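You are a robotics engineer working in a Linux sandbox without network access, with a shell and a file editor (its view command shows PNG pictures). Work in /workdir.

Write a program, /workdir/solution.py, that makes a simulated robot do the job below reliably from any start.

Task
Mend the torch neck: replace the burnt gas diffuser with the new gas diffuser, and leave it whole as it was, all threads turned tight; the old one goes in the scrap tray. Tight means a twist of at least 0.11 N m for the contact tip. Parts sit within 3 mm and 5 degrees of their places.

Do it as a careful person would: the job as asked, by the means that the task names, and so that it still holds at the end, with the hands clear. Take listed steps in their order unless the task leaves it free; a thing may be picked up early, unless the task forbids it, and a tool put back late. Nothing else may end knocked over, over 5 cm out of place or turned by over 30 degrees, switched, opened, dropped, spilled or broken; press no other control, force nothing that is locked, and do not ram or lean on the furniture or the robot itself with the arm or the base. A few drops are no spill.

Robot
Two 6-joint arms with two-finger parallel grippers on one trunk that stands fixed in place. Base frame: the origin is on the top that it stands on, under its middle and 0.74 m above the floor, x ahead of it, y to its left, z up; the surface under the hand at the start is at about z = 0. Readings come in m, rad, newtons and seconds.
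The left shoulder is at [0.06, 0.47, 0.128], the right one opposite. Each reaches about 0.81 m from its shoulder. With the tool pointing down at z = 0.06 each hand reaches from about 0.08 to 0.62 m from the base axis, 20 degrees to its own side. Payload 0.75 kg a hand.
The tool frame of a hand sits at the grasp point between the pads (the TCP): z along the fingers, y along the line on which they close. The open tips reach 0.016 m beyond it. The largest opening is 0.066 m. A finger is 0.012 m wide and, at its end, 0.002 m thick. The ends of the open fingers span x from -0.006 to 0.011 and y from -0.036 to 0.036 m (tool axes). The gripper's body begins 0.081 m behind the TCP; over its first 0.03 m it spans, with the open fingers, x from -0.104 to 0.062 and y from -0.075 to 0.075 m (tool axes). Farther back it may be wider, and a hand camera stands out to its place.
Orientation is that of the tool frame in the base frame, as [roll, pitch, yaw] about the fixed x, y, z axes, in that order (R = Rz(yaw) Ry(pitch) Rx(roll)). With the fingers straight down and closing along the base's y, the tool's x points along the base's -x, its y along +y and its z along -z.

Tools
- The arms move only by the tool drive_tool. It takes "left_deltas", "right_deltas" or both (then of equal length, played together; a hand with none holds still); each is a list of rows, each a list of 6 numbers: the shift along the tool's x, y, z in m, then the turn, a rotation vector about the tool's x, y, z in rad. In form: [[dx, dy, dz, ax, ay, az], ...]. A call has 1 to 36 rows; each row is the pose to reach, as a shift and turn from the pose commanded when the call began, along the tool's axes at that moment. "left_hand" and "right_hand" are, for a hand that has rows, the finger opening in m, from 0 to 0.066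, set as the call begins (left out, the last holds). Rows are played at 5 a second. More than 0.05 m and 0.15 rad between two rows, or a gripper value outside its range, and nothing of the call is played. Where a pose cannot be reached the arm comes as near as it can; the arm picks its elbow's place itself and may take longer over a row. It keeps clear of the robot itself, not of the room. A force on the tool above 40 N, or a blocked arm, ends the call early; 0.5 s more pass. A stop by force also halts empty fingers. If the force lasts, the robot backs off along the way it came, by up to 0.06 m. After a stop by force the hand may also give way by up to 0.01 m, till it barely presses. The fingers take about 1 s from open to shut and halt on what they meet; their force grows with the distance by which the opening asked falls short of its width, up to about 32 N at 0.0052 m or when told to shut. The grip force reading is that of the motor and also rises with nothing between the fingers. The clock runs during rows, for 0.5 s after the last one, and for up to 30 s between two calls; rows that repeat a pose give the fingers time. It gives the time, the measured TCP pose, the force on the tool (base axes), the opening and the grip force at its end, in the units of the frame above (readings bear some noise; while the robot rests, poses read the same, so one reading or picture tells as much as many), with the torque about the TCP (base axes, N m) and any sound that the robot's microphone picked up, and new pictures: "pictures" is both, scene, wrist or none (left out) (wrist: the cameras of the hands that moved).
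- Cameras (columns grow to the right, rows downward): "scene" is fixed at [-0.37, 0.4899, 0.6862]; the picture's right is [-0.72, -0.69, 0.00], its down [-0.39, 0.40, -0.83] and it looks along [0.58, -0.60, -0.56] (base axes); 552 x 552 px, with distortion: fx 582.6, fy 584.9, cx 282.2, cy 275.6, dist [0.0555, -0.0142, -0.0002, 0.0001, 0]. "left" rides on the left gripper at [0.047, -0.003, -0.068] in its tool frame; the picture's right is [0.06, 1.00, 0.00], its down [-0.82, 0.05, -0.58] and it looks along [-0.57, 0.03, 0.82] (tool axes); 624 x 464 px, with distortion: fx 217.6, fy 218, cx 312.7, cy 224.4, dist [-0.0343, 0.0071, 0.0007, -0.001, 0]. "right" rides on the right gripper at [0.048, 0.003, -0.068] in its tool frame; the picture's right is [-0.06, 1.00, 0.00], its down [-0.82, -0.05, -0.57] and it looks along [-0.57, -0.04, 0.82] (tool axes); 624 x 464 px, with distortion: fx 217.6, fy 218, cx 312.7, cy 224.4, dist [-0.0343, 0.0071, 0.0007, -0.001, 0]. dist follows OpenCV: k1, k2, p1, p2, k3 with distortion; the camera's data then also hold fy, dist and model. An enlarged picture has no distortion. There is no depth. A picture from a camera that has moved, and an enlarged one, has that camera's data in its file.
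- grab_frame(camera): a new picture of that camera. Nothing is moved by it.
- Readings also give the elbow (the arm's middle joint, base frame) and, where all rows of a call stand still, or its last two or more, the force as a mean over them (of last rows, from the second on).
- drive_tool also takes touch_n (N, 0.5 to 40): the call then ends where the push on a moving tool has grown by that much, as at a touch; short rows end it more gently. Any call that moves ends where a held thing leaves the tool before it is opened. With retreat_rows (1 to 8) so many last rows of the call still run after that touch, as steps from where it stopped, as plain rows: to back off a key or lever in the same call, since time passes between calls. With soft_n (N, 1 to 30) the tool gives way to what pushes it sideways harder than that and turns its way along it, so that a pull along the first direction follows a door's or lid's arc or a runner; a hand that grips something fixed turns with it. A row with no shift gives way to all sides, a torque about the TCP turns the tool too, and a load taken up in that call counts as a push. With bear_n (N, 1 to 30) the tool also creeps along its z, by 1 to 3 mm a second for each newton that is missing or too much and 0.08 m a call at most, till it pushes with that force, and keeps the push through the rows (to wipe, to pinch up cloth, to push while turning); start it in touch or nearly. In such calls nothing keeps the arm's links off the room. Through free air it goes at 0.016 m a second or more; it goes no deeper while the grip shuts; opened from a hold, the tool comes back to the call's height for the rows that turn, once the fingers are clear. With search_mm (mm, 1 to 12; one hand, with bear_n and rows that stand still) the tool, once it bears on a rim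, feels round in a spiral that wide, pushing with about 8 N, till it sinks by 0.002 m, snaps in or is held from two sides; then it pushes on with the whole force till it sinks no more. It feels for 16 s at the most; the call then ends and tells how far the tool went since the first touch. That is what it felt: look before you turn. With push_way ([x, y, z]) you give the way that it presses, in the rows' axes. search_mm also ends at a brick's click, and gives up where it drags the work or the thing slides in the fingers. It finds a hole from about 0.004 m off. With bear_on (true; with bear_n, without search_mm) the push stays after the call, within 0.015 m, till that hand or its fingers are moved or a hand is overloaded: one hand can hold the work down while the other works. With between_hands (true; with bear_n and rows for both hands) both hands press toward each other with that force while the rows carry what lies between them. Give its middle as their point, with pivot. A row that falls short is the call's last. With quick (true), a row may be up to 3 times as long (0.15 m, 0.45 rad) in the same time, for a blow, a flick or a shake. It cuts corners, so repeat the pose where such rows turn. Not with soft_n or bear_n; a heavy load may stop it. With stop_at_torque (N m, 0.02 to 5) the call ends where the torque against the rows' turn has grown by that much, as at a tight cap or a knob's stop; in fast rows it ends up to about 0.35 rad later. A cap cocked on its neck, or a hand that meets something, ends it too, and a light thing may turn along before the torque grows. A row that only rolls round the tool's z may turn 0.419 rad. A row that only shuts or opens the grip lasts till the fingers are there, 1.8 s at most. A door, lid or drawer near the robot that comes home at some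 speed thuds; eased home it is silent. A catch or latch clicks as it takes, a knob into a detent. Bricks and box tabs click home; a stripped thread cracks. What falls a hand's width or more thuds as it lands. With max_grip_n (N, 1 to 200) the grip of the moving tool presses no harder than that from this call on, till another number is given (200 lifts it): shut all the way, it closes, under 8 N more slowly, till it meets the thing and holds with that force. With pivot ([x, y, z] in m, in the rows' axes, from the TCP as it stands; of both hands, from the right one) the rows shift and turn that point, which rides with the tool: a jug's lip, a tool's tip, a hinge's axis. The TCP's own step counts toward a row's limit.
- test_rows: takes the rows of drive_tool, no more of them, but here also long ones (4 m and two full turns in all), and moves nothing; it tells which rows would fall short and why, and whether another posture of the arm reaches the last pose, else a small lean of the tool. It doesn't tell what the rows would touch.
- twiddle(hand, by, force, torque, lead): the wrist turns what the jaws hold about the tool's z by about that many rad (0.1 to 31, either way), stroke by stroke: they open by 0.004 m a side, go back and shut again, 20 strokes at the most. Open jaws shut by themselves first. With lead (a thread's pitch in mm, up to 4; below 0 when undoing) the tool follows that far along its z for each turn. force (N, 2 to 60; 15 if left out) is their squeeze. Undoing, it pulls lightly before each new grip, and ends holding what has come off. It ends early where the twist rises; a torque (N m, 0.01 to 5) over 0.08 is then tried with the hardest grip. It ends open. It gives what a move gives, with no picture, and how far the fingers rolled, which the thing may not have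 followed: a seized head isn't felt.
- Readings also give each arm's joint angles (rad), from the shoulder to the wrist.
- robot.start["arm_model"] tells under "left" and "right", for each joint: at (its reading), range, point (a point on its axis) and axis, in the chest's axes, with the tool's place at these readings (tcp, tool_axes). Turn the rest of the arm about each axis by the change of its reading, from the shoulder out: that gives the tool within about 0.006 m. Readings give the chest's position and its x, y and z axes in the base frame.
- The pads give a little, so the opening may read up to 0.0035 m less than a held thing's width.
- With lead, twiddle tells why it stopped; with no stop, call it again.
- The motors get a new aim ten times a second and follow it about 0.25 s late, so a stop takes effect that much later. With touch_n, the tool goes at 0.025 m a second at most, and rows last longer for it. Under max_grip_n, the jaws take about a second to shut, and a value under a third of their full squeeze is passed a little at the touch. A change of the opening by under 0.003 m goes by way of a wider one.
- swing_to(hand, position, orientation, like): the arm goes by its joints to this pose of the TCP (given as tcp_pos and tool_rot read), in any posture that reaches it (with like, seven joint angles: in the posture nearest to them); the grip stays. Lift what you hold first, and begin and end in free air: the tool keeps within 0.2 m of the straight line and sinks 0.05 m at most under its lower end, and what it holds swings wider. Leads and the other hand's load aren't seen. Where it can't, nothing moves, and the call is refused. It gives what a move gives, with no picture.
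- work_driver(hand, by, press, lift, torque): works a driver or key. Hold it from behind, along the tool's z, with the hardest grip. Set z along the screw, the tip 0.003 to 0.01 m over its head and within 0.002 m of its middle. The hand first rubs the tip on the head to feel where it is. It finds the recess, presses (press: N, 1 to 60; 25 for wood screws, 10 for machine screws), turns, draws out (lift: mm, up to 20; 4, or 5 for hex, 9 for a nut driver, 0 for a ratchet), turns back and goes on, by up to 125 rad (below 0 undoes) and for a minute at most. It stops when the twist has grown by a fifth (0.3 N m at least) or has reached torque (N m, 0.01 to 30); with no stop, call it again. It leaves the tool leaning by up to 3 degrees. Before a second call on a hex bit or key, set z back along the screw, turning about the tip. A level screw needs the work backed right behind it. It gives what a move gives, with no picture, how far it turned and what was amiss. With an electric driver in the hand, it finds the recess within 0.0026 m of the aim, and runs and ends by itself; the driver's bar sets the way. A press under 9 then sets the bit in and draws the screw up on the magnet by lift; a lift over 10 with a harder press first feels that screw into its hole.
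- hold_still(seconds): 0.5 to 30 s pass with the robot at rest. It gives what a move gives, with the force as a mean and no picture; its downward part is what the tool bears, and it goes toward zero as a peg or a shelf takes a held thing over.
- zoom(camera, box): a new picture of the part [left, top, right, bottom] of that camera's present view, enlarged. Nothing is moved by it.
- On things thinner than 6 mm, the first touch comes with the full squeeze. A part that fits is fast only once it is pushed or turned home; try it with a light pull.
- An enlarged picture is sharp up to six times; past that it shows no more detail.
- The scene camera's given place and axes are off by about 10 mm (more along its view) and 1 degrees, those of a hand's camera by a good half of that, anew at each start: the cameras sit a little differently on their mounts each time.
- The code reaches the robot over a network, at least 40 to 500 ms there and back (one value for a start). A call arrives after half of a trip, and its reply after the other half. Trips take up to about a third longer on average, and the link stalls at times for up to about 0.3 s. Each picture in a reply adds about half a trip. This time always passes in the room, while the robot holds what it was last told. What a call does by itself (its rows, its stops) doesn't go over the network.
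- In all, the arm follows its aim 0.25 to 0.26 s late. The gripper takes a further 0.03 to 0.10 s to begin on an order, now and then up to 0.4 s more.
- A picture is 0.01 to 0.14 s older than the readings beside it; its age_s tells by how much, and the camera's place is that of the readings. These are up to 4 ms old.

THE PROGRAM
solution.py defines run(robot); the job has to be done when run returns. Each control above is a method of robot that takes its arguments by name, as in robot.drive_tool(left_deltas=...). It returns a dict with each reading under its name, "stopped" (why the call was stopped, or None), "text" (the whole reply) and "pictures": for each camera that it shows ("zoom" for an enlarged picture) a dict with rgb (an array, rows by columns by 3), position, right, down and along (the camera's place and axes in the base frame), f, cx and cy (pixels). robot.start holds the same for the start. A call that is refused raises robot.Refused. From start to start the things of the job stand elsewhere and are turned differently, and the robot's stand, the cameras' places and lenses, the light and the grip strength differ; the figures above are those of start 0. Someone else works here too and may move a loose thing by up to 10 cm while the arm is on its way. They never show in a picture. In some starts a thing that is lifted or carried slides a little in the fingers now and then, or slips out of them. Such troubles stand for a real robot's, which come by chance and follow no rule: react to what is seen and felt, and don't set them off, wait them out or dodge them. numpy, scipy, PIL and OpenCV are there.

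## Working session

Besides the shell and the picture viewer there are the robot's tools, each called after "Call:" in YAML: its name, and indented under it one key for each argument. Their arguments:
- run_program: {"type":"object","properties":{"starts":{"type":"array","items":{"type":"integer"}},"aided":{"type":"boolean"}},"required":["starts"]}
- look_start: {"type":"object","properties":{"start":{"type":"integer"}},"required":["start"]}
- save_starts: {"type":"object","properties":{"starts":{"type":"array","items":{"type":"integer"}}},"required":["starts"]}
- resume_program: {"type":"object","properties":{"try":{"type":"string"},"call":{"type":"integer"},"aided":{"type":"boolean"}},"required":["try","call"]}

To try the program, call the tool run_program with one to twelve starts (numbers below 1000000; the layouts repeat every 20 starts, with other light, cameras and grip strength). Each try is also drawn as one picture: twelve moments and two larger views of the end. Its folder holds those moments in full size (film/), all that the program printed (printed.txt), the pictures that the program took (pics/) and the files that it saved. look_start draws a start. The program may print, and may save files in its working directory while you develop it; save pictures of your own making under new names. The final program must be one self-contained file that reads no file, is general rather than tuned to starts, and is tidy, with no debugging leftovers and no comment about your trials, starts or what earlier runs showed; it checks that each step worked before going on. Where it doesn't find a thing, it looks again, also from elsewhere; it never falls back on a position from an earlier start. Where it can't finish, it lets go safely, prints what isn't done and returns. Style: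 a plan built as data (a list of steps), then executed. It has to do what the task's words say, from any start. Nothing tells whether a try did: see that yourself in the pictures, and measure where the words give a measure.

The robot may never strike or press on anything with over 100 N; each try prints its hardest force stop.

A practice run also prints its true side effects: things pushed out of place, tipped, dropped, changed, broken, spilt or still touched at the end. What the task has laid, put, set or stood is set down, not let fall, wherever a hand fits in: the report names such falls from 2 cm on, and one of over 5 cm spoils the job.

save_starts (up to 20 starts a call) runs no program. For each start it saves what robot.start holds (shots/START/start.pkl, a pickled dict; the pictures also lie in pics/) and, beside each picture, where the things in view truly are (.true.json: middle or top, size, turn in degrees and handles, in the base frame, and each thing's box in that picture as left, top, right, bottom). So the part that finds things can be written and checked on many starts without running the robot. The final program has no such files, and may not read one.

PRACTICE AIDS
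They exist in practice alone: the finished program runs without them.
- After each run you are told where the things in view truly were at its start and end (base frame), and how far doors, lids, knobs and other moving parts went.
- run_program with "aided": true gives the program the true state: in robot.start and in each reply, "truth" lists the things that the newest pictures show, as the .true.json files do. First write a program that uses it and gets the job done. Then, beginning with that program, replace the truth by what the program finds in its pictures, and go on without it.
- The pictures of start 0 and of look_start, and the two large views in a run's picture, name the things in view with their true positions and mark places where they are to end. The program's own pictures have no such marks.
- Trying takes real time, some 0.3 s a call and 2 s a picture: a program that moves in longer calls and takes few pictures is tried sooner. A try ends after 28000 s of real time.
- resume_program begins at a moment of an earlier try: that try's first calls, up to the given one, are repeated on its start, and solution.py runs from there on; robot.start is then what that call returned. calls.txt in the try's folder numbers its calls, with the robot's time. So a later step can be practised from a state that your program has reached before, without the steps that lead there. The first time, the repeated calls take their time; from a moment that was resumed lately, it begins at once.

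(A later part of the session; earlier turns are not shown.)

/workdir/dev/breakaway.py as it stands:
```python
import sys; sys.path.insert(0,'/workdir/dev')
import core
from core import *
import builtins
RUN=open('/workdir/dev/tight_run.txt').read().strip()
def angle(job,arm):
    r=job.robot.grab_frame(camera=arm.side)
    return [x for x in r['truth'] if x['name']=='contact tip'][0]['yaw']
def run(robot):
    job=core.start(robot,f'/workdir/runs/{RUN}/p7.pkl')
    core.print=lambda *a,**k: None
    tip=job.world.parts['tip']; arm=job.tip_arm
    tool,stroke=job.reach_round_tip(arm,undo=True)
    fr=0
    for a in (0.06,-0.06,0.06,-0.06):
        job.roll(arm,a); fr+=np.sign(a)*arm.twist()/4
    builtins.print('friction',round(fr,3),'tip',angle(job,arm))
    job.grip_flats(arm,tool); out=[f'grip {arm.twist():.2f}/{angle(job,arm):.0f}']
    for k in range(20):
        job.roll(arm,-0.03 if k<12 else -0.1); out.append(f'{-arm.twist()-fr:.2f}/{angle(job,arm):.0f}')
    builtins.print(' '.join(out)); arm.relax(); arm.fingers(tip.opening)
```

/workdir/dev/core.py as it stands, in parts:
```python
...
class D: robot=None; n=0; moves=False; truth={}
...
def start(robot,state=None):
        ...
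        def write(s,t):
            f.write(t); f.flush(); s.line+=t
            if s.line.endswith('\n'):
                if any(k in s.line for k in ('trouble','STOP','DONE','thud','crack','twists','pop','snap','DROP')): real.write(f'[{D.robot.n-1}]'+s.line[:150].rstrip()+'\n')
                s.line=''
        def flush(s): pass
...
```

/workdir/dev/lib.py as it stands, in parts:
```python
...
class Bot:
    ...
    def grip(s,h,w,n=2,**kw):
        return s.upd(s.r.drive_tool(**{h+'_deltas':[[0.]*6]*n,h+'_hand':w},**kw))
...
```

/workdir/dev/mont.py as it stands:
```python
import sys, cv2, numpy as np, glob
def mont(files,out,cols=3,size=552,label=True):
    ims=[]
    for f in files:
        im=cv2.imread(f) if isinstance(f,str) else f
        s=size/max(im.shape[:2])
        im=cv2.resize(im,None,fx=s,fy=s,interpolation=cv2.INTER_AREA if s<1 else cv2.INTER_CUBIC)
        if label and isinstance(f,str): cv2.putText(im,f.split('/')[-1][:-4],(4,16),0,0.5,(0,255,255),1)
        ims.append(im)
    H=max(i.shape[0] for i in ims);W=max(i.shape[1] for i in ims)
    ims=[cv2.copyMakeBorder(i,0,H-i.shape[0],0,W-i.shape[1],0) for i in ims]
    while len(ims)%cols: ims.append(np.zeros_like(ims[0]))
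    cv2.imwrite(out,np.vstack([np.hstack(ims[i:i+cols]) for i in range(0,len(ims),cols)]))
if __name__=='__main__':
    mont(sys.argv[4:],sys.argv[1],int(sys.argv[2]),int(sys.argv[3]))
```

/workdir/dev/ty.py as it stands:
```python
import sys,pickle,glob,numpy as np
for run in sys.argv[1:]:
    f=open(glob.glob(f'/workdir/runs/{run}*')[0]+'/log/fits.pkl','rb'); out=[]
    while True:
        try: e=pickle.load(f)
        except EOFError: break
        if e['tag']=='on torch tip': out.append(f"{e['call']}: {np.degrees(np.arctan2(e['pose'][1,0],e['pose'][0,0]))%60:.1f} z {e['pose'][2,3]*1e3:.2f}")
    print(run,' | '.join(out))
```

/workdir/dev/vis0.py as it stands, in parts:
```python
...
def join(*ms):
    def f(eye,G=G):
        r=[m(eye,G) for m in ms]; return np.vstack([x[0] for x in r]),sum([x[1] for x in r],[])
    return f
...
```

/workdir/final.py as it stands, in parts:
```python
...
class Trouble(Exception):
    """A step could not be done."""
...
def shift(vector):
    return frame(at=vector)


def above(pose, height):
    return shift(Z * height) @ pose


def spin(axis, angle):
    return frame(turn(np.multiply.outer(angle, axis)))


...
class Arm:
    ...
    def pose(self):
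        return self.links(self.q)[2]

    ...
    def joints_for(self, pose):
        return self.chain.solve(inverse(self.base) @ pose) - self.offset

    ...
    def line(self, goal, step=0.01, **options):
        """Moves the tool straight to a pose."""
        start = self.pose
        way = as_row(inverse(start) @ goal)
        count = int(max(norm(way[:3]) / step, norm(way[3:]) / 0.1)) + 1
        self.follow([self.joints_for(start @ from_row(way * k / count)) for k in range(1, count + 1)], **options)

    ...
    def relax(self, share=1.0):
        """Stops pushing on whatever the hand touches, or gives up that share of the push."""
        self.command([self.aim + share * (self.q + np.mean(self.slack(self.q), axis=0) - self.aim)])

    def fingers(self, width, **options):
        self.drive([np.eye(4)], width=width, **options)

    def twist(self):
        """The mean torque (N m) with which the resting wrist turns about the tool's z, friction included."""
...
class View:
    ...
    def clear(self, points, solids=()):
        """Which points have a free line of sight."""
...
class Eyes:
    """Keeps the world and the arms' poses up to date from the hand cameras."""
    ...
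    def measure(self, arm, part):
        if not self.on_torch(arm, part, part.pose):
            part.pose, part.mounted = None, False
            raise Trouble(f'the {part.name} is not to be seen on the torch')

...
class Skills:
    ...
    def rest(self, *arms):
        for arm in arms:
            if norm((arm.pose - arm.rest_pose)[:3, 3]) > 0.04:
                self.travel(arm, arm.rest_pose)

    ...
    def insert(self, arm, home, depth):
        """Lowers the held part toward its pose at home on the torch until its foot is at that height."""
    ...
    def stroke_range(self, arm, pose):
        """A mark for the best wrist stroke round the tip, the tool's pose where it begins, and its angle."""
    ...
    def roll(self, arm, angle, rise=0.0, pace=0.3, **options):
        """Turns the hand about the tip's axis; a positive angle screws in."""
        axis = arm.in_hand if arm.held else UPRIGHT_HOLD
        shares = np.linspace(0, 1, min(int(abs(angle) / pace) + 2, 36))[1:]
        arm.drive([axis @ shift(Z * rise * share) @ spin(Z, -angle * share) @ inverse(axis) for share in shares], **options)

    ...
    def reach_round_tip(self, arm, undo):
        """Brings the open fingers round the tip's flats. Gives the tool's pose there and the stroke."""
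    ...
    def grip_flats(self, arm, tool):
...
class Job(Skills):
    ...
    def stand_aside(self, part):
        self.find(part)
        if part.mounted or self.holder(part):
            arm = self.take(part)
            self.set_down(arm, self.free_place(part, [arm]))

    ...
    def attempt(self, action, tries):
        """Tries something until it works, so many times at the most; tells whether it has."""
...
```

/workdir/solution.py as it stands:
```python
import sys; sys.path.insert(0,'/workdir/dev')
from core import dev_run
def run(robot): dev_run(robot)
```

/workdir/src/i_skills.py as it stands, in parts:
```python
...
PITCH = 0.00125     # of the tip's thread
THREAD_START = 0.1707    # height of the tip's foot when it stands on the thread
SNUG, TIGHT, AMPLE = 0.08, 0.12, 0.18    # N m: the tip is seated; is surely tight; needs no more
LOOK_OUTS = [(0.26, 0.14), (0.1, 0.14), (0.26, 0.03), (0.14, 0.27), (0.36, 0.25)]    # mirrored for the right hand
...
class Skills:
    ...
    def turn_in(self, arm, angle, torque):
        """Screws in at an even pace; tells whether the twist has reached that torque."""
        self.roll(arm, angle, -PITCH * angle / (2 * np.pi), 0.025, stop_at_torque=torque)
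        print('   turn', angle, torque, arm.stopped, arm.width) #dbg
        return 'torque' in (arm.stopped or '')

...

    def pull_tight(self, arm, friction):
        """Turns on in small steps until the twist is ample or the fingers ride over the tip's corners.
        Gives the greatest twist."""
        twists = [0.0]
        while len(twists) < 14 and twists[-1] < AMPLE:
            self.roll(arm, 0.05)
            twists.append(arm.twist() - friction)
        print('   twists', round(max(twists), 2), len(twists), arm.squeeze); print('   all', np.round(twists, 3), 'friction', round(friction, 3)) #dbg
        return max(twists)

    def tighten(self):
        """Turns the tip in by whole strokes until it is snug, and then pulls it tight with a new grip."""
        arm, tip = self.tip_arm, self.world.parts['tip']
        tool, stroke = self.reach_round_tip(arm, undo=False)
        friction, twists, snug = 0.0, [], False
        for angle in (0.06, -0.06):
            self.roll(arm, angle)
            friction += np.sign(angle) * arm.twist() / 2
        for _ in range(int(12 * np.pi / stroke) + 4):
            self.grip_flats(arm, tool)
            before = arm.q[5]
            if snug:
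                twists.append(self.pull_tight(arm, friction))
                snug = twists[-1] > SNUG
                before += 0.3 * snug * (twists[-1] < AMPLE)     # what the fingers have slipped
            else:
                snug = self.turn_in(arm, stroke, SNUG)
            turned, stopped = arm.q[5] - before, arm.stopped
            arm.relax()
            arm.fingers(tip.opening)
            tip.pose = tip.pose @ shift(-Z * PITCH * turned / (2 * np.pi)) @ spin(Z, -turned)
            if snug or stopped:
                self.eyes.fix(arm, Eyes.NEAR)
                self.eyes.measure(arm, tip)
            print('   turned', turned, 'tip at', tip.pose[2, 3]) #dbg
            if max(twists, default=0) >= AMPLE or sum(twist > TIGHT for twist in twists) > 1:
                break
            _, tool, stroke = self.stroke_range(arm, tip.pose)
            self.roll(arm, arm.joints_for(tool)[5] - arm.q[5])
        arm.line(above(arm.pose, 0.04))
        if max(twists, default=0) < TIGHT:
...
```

```bash
cd /workdir && echo 072_start162 > dev/tight_run.txt && cp dev/breakaway.py solution.py && python dev/ty.py 072_start162 072_start142 072_start158 072_start159; tail -3 runs/072_start162/calls.txt; sed -n 335,338p runs/072_start162/calls.txt
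```

```text
072_start162 65: 56.8 z 165.86 | 228: 26.8 z 170.45 | 287: 18.6 z 165.57 | 336: 6.5 z 165.41
072_start142 65: 57.8 z 165.95 | 238: 27.9 z 170.52 | 296: 32.3 z 165.48 | 329: 23.8 z 165.39
072_start158 96: 0.5 z 165.75 | 340: 30.2 z 170.47 | 397: 52.4 z 165.65 | 469: 41.2 z 165.41 | 541: 38.0 z 165.24
072_start159 68: 1.2 z 165.92 | 240: 31.6 z 170.39 | 293: 49.8 z 165.71 | 326: 41.3 z 165.57
389 659.7 s zoom
390 667.8 s drive_tool
391 670.6 s drive_tool
335 574.5 s zoom
336 575.0 s zoom
337 577.4 s drive_tool
338 585.3 s drive_tool
```

Call:
resume_program:
  try: "072_start162"
  call: 337
  aided: true

```text
start 162: the program ran to its end; ended at 725 s after 161 calls; force stops 0; side effects: none; picture: runs/073_start162/film.png
truly, at the start (base frame, m): gas diffuser middle [0.118, -0.215, 0.012], turned 131.0 degrees; contact tip middle [0.29, -0.01, 0.187], turned -90.0 degrees; gas shroud middle [0.29, -0.01, 0.171], turned -90.0 degrees; scrap tray top [0.254, 0.243, 0.004], turned -106.0 degrees; scrap tray middle [0.254, 0.243, 0.015], turned -106.0 degrees; tip block middle [0.357, -0.241, 0.01], turned -83.0 degrees; clipboard middle [0.57, -0.45, 0.009], turned -86.0 degrees; leaflet middle [0.544, -0.068, 0.133], turned -88.0 degrees
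truly, at the end (base frame, m): gas diffuser middle [0.29, -0.01, 0.162], turned 160.0 degrees; contact tip middle [0.29, -0.01, 0.187], turned 164.0 degrees; gas shroud middle [0.206, -0.212, 0.039], turned -133.0 degrees; burnt gas diffuser middle [0.26, 0.244, 0.016], turned -45.0 degrees; scrap tray top [0.255, 0.242, 0.004], turned -106.0 degrees; scrap tray middle [0.255, 0.242, 0.015], turned -106.0 degrees; leaflet middle [0.544, -0.068, 0.133], turned -88.0 degrees; tip block middle [0.357, -0.241, 0.01], turned -83.0 degrees
friction 0.015 tip 100.0
grip -0.00/100 0.07/100 0.08/101 0.12/102 0.10/103 0.11/104 0.07/106 0.04/108 0.02/110 0.06/112 0.00/113 0.03/116 0.01/117 0.03/123 0.03/129 0.04/135 0.05/141 0.03/147 0.01/152 0.05/159 0.03/164
```

```bash
cd /workdir && cat > dev/twistcurve.py <<'E'
import sys; sys.path.insert(0,'/workdir/dev')
import core
from core import *
import builtins
say=builtins.print
def angle(job,arm):
    r=job.robot.grab_frame(camera=arm.side)
    return [x for x in r['truth'] if x['name']=='contact tip'][0]['yaw']
def breakaway(job,label):
    tip=job.world.parts['tip']; arm=job.tip_arm
    tool,stroke=job.reach_round_tip(arm,undo=True)
    fr=0
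    for a in (0.06,-0.06):
        job.roll(arm,a); fr+=np.sign(a)*arm.twist()/2
    a0=angle(job,arm); job.grip_flats(arm,tool); out=[]
    for k in range(12):
        job.roll(arm,-0.04); out.append(f'{100*(-arm.twist()-fr):.0f}/{angle(job,arm)-a0:.0f}')
    job.roll(arm,-0.4); arm.relax(); arm.fingers(tip.opening)
    tip.pose=tip.pose@spin(Z,np.radians(angle(job,arm)-a0))
    arm.line(above(arm.pose,0.04))
    say(label,f'at {a0:.0f}:',' '.join(out))
def run(robot):
    f=open('dbg.txt','w'); log=[]
    def p(*a,**k):
        builtins.print(*a,file=f,**k); f.flush()
        if a and a[0]=='   twists': log.append(f'{a[1]}x{a[2]}')
    core.print=p
    job=core.start(robot); P=job.world.parts
    job.attempt(job.survey,3); job.attempt(lambda: job.stand_aside(P['shroud']),4)
    job.rest(*job.arms)
    job.tip_arm=arm=max(job.arms[::-1], key=lambda arm: round(job.stroke_range(arm, P['tip'].pose)[0], 2))
    breakaway(job,'initial')
    for ample,times in ((0.18,1),(9,2)):
        core.AMPLE=ample; log.clear(); ends=[]
        for _ in range(times):
            job.attempt(job.tighten,1); ends.append(angle(job,arm))
        breakaway(job,f'ample {ample} {log} ends {ends}')
    say('squeeze',[l.split()[-1] for l in open('dbg.txt') if 'twists' in l][:1],'sounds',arm.sounds)
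E
cp dev/twistcurve.py solution.py
```

```text
(no output)
```

Call:
run_program:
  starts: [162,159,158,142,125,114,112,117]
  aided: true

```text
start 162: the program ran to its end; ended at 849 s after 781 calls; force stops 0; side effects: none; picture: runs/074_start162/film.png
truly, at the start (base frame, m): gas diffuser middle [0.118, -0.215, 0.012], turned 131.0 degrees; contact tip middle [0.29, -0.01, 0.187], turned -90.0 degrees; gas shroud middle [0.29, -0.01, 0.171], turned -90.0 degrees; scrap tray top [0.254, 0.243, 0.004], turned -106.0 degrees; scrap tray middle [0.254, 0.243, 0.015], turned -106.0 degrees; tip block middle [0.357, -0.241, 0.01], turned -83.0 degrees; clipboard middle [0.57, -0.45, 0.009], turned -86.0 degrees; leaflet middle [0.544, -0.068, 0.133], turned -88.0 degrees
truly, at the end (base frame, m): gas diffuser middle [0.118, -0.215, 0.012], turned 131.0 degrees; contact tip middle [0.29, -0.01, 0.187], turned -101.0 degrees; gas shroud middle [0.207, -0.184, 0.039], turned -58.0 degrees; burnt gas diffuser middle [0.29, -0.01, 0.162], turned -91.0 degrees; scrap tray top [0.254, 0.243, 0.004], turned -106.0 degrees; scrap tray middle [0.254, 0.243, 0.015], turned -106.0 degrees; leaflet middle [0.544, -0.068, 0.133], turned -88.0 degrees; tip block middle [0.357, -0.241, 0.01], turned -83.0 degrees
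initial at -90: 5/2 8/4 6/6 7/9 4/11 4/13 7/16 3/18 6/20 3/22 4/24 7/27
ample 0.18 ['0.19x6'] ends [-100.0] at -100: 8/1 7/2 10/3 8/5 4/8 6/10 5/13 2/15 4/18 5/20 5/22 6/25
ample 9 ['0.21x14', '0.25x14', '0.25x14', '0.22x14'] ends [-109.0, -114.0] at -114: 14/1 16/2 19/3 19/4 19/5 16/6 13/8 14/9 12/10 14/11 10/12 12/13
squeeze ['26.0'] sounds

start 159: the program ran to its end; ended at 1050 s after 846 calls; force stops 0; side effects: none; picture: runs/074_start159/film.png
truly, at the start (base frame, m): gas diffuser middle [0.208, -0.043, 0.012], turned -83.0 degrees; contact tip middle [0.34, -0.06, 0.187], turned -90.0 degrees; gas shroud middle [0.34, -0.06, 0.171], turned -90.0 degrees; scrap tray top [0.206, 0.084, 0.004], turned -115.0 degrees; tip block middle [0.319, -0.275, 0.01], turned -81.0 degrees
truly, at the end (base frame, m): gas diffuser middle [0.208, -0.043, 0.012], turned -83.0 degrees; contact tip middle [0.34, -0.06, 0.187], turned -67.0 degrees; gas shroud middle [0.094, -0.241, 0.039], turned -123.0 degrees; burnt gas diffuser middle [0.34, -0.06, 0.162], turned -90.0 degrees; scrap tray top [0.206, 0.084, 0.004], turned -115.0 degrees; leaflet middle [0.526, 0.022, 0.133], turned -99.0 degrees; scrap tray middle [0.206, 0.084, 0.015], turned -115.0 degrees; tip block middle [0.319, -0.275, 0.01], turned -81.0 degrees
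initial at -90: 1/2 -1/4 1/6 -1/9 -1/11 -2/13 -0/16 -1/18 -1/20 -1/22 -1/25 -1/27
ample 0.18 ['0.15x14', '0.18x3'] ends [-107.0] at -107: 9/1 9/2 12/4 14/5 8/8 7/11 6/14 2/17 1/19 -2/22 2/24 0/26
ample 9 ['0.14x14', '0.21x14', '0.22x14', '0.25x14'] ends [-110.0, -114.0] at -114: 8/0 13/1 15/2 14/3 18/4 17/6 17/8 16/10 14/11 14/14 14/17 10/21
squeeze ['32.5'] sounds

start 158: the program ran to its end; ended at 1163 s after 959 calls; force stops 0; side effects: none; picture: runs/074_start158/film.png
truly, at the start (base frame, m): gas diffuser middle [0.088, -0.117, 0.012], turned -34.0 degrees; gas shroud middle [0.14, -0.06, 0.171], turned -90.0 degrees; scrap tray top [0.036, 0.158, 0.004], turned -83.0 degrees; leaflet middle [0.408, -0.049, 0.133], turned -106.0 degrees; tip block middle [0.081, -0.227, 0.01], turned -110.0 degrees
truly, at the end (base frame, m): gas diffuser middle [0.088, -0.117, 0.012], turned -34.0 degrees; contact tip middle [0.14, -0.06, 0.187], turned -81.0 degrees; gas shroud middle [0.24, 0.178, 0.039], turned 165.0 degrees; burnt gas diffuser middle [0.14, -0.06, 0.162], turned -93.0 degrees; scrap tray top [0.036, 0.158, 0.004], turned -83.0 degrees; tip block middle [0.081, -0.227, 0.01], turned -110.0 degrees; leaflet middle [0.408, -0.049, 0.133], turned -106.0 degrees; scrap tray middle [0.036, 0.158, 0.015], turned -83.0 degrees
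initial at -90: 4/1 4/3 2/6 4/8 3/10 3/13 2/15 4/17 5/19 3/22 2/24 5/26
ample 0.18 ['0.11x14', '0.17x14', '0.14x14'] ends [-106.0] at -106: 8/0 10/1 7/2 11/2 9/3 9/4 9/5 8/6 6/7 9/7 8/8 7/9
ample 9 ['0.14x14', '0.14x14', '0.14x14', '0.14x14'] ends [-102.0, -106.0] at -106: 7/0 10/1 9/2 9/3 8/4 9/5 9/6 8/7 7/7 8/8 9/9 3/10
squeeze ['22.9'] sounds

start 142: the program ran to its end; ended at 1022 s after 855 calls; force stops 0; side effects: none; picture: runs/074_start142/film.png
truly, at the start (base frame, m): gas diffuser middle [0.118, -0.215, 0.012], turned 131.0 degrees; contact tip middle [0.29, -0.01, 0.187], turned -90.0 degrees; gas shroud middle [0.29, -0.01, 0.171], turned -90.0 degrees; scrap tray top [0.254, 0.243, 0.004], turned -106.0 degrees; tip block middle [0.357, -0.241, 0.01], turned -83.0 degrees; scrap tray middle [0.254, 0.243, 0.015], turned -106.0 degrees; clipboard middle [0.57, -0.45, 0.009], turned -86.0 degrees
truly, at the end (base frame, m): gas diffuser middle [0.118, -0.215, 0.012], turned 131.0 degrees; contact tip middle [0.29, -0.01, 0.187], turned -67.0 degrees; gas shroud middle [0.203, -0.157, 0.039], turned -59.0 degrees; burnt gas diffuser middle [0.29, -0.01, 0.162], turned -90.0 degrees; scrap tray top [0.254, 0.243, 0.004], turned -106.0 degrees; scrap tray middle [0.254, 0.243, 0.015], turned -106.0 degrees; leaflet middle [0.544, -0.068, 0.133], turned -88.0 degrees; tip block middle [0.357, -0.241, 0.01], turned -83.0 degrees
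initial at -90: 0/2 -1/4 -3/6 -2/8 2/11 -3/13 -2/15 -4/17 2/20 -3/22 0/24 0/27
ample 0.18 ['0.18x14', '0.2x5'] ends [-108.0] at -108: 10/1 11/2 15/3 11/4 11/6 15/8 10/11 7/14 5/17 3/20 0/22 2/25
ample 9 ['0.19x14', '0.2x14', '0.24x14', '0.21x14'] ends [-110.0, -114.0] at -114: 11/0 14/1 15/2 16/4 20/5 14/6 18/8 14/10 13/12 15/13 10/15 9/18
squeeze ['33.4'] sounds

start 125: the program ran to its end; ended at 891 s after 784 calls; force stops 0; side effects: none; picture: runs/074_start125/film.png
truly, at the start (base frame, m): gas diffuser middle [0.019, -0.242, 0.012], turned -170.0 degrees; gas shroud middle [0.09, -0.06, 0.171], turned -90.0 degrees; scrap tray top [0.052, 0.17, 0.004], turned -98.0 degrees; clipboard middle [0.37, -0.5, 0.009], turned -86.0 degrees; tip block middle [0.064, -0.341, 0.01], turned -96.0 degrees
truly, at the end (base frame, m): gas diffuser middle [0.019, -0.242, 0.012], turned -170.0 degrees; contact tip middle [0.09, -0.06, 0.187], turned -89.0 degrees; gas shroud middle [0.179, 0.3, 0.039], turned -134.0 degrees; burnt gas diffuser middle [0.09, -0.06, 0.162], turned -93.0 degrees; scrap tray top [0.052, 0.17, 0.004], turned -98.0 degrees; leaflet middle [0.326, 0.033, 0.133], turned -104.0 degrees; scrap tray middle [0.052, 0.17, 0.015], turned -98.0 degrees; tip block middle [0.064, -0.341, 0.01], turned -96.0 degrees
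initial at -90: 0/2 4/4 3/6 3/9 -2/11 1/13 0/16 0/18 1/20 1/22 3/25 4/27
ample 0.18 ['0.2x9'] ends [-101.0] at -101: 7/0 9/1 9/3 7/5 6/7 7/10 5/13 4/15 1/18 2/20 3/23 2/25
ample 9 ['0.15x14', '0.19x14', '0.25x14', '0.26x14'] ends [-110.0, -115.0] at -115: 11/1 16/1 15/2 17/3 16/4 16/5 15/6 12/6 16/7 15/8 11/9 13/10
squeeze ['33.2'] sounds

start 114: the program ran to its end; ended at 1125 s after 850 calls; force stops 0; side effects: none; picture: runs/074_start114/film.png
truly, at the start (base frame, m): gas diffuser middle [0.154, -0.02, 0.012], turned -147.0 degrees; contact tip middle [0.24, 0.04, 0.187], turned -90.0 degrees; gas shroud middle [0.24, 0.04, 0.171], turned -90.0 degrees; scrap tray top [0.187, 0.29, 0.004], turned -52.0 degrees; scrap tray middle [0.187, 0.29, 0.015], turned -52.0 degrees; leaflet middle [0.51, 0.142, 0.133], turned -79.0 degrees; clipboard middle [0.52, -0.4, 0.009], turned -86.0 degrees
truly, at the end (base frame, m): gas diffuser middle [0.154, -0.02, 0.012], turned -147.0 degrees; contact tip middle [0.24, 0.04, 0.187], turned -65.0 degrees; gas shroud middle [0.075, 0.192, 0.039], turned -61.0 degrees; burnt gas diffuser middle [0.24, 0.04, 0.162], turned -91.0 degrees; scrap tray top [0.187, 0.29, 0.004], turned -52.0 degrees; clipboard middle [0.52, -0.4, 0.009], turned -86.0 degrees; leaflet middle [0.51, 0.142, 0.133], turned -79.0 degrees; tip block middle [0.065, -0.104, 0.01], turned -81.0 degrees; scrap tray middle [0.187, 0.29, 0.015], turned -52.0 degrees
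initial at -90: 3/2 5/4 4/6 2/8 4/11 3/13 3/15 4/18 3/20 3/22 1/24 3/27
ample 0.18 ['0.17x14', '0.18x6'] ends [-105.0] at -105: 10/0 11/1 15/3 13/4 12/7 9/9 8/12 6/15 6/17 4/20 3/22 5/25
ample 9 ['0.17x14', '0.18x14', '0.2x14', '0.21x14'] ends [-106.0, -111.0] at -111: 11/1 12/1 11/2 12/4 10/5 11/6 12/8 9/9 9/10 9/12 10/13 7/16
squeeze ['22.9'] sounds

start 112: the program ran to its end; ended at 1103 s after 882 calls; force stops 0; side effects: none; picture: runs/074_start112/film.png
truly, at the start (base frame, m): gas diffuser middle [0.308, 0.083, 0.012], turned -104.0 degrees; contact tip middle [0.24, -0.06, 0.187], turned -90.0 degrees; gas shroud middle [0.24, -0.06, 0.171], turned -90.0 degrees; scrap tray top [0.112, 0.162, 0.004], turned -112.0 degrees; leaflet middle [0.562, 0.042, 0.133], turned -86.0 degrees; clipboard middle [0.52, -0.5, 0.009], turned -86.0 degrees; scrap tray middle [0.112, 0.162, 0.015], turned -112.0 degrees
truly, at the end (base frame, m): gas diffuser middle [0.308, 0.083, 0.012], turned -104.0 degrees; contact tip middle [0.24, -0.06, 0.187], turned -98.0 degrees; gas shroud middle [0.335, 0.214, 0.039], turned 45.0 degrees; burnt gas diffuser middle [0.24, -0.06, 0.162], turned -91.0 degrees; scrap tray top [0.112, 0.162, 0.004], turned -112.0 degrees; tip block middle [0.095, -0.18, 0.01], turned -82.0 degrees; scrap tray middle [0.112, 0.162, 0.015], turned -112.0 degrees; leaflet middle [0.562, 0.042, 0.133], turned -86.0 degrees
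initial at -90: 0/2 0/4 -1/6 -1/8 1/11 0/13 -1/15 -1/18 -1/20 0/22 -0/25 -1/27
ample 0.18 ['0.16x14', '0.18x14'] ends [-105.0] at -105: 5/1 9/2 8/3 9/4 10/5 10/7 8/8 5/11 7/14 6/18 2/21 2/23
ample 9 ['0.14x14', '0.18x14', '0.18x14', '0.19x14'] ends [-105.0, -109.0] at -109: 8/1 9/1 10/2 9/3 10/4 9/5 8/6 9/7 8/8 9/9 6/10 5/11
squeeze ['21.3'] sounds

start 117: the program ran to its end; ended at 1087 s after 784 calls; force stops 0; side effects: none; picture: runs/074_start117/film.png
truly, at the start (base frame, m): gas diffuser middle [0.163, -0.088, 0.012], turned -88.0 degrees; contact tip middle [0.24, 0.04, 0.187], turned -90.0 degrees; gas shroud middle [0.24, 0.04, 0.171], turned -90.0 degrees; scrap tray top [0.107, 0.151, 0.004], turned -123.0 degrees; leaflet middle [0.48, 0.093, 0.133], turned -106.0 degrees; scrap tray middle [0.107, 0.151, 0.015], turned -123.0 degrees; clipboard middle [0.52, -0.4, 0.009], turned -86.0 degrees; tip block middle [0.244, -0.206, 0.01], turned -98.0 degrees
truly, at the end (base frame, m): gas diffuser middle [0.163, -0.088, 0.012], turned -88.0 degrees; contact tip middle [0.24, 0.04, 0.187], turned -103.0 degrees; gas shroud middle [0.102, -0.176, 0.039], turned 171.0 degrees; burnt gas diffuser middle [0.24, 0.04, 0.162], turned -91.0 degrees; scrap tray top [0.107, 0.151, 0.004], turned -123.0 degrees; tip block middle [0.244, -0.206, 0.01], turned -98.0 degrees; scrap tray middle [0.107, 0.151, 0.015], turned -123.0 degrees; leaflet middle [0.48, 0.093, 0.133], turned -106.0 degrees; clipboard middle [0.52, -0.4, 0.009], turned -86.0 degrees
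initial at -90: 4/2 4/4 3/6 4/8 5/11 3/13 -0/15 3/18 3/20 4/22 4/24 4/27
ample 0.18 ['0.18x7'] ends [-103.0] at -103: 10/1 9/3 4/5 5/8 4/10 3/12 2/15 3/17 2/20 1/22 3/25 3/27
ample 9 ['0.22x14', '0.25x14', '0.29x14', '0.31x14'] ends [-113.0, -119.0] at -119: 14/0 19/1 19/3 20/4 18/5 19/7 21/8 19/10 18/11 16/13 13/14 14/16
squeeze ['33.5'] sounds
```

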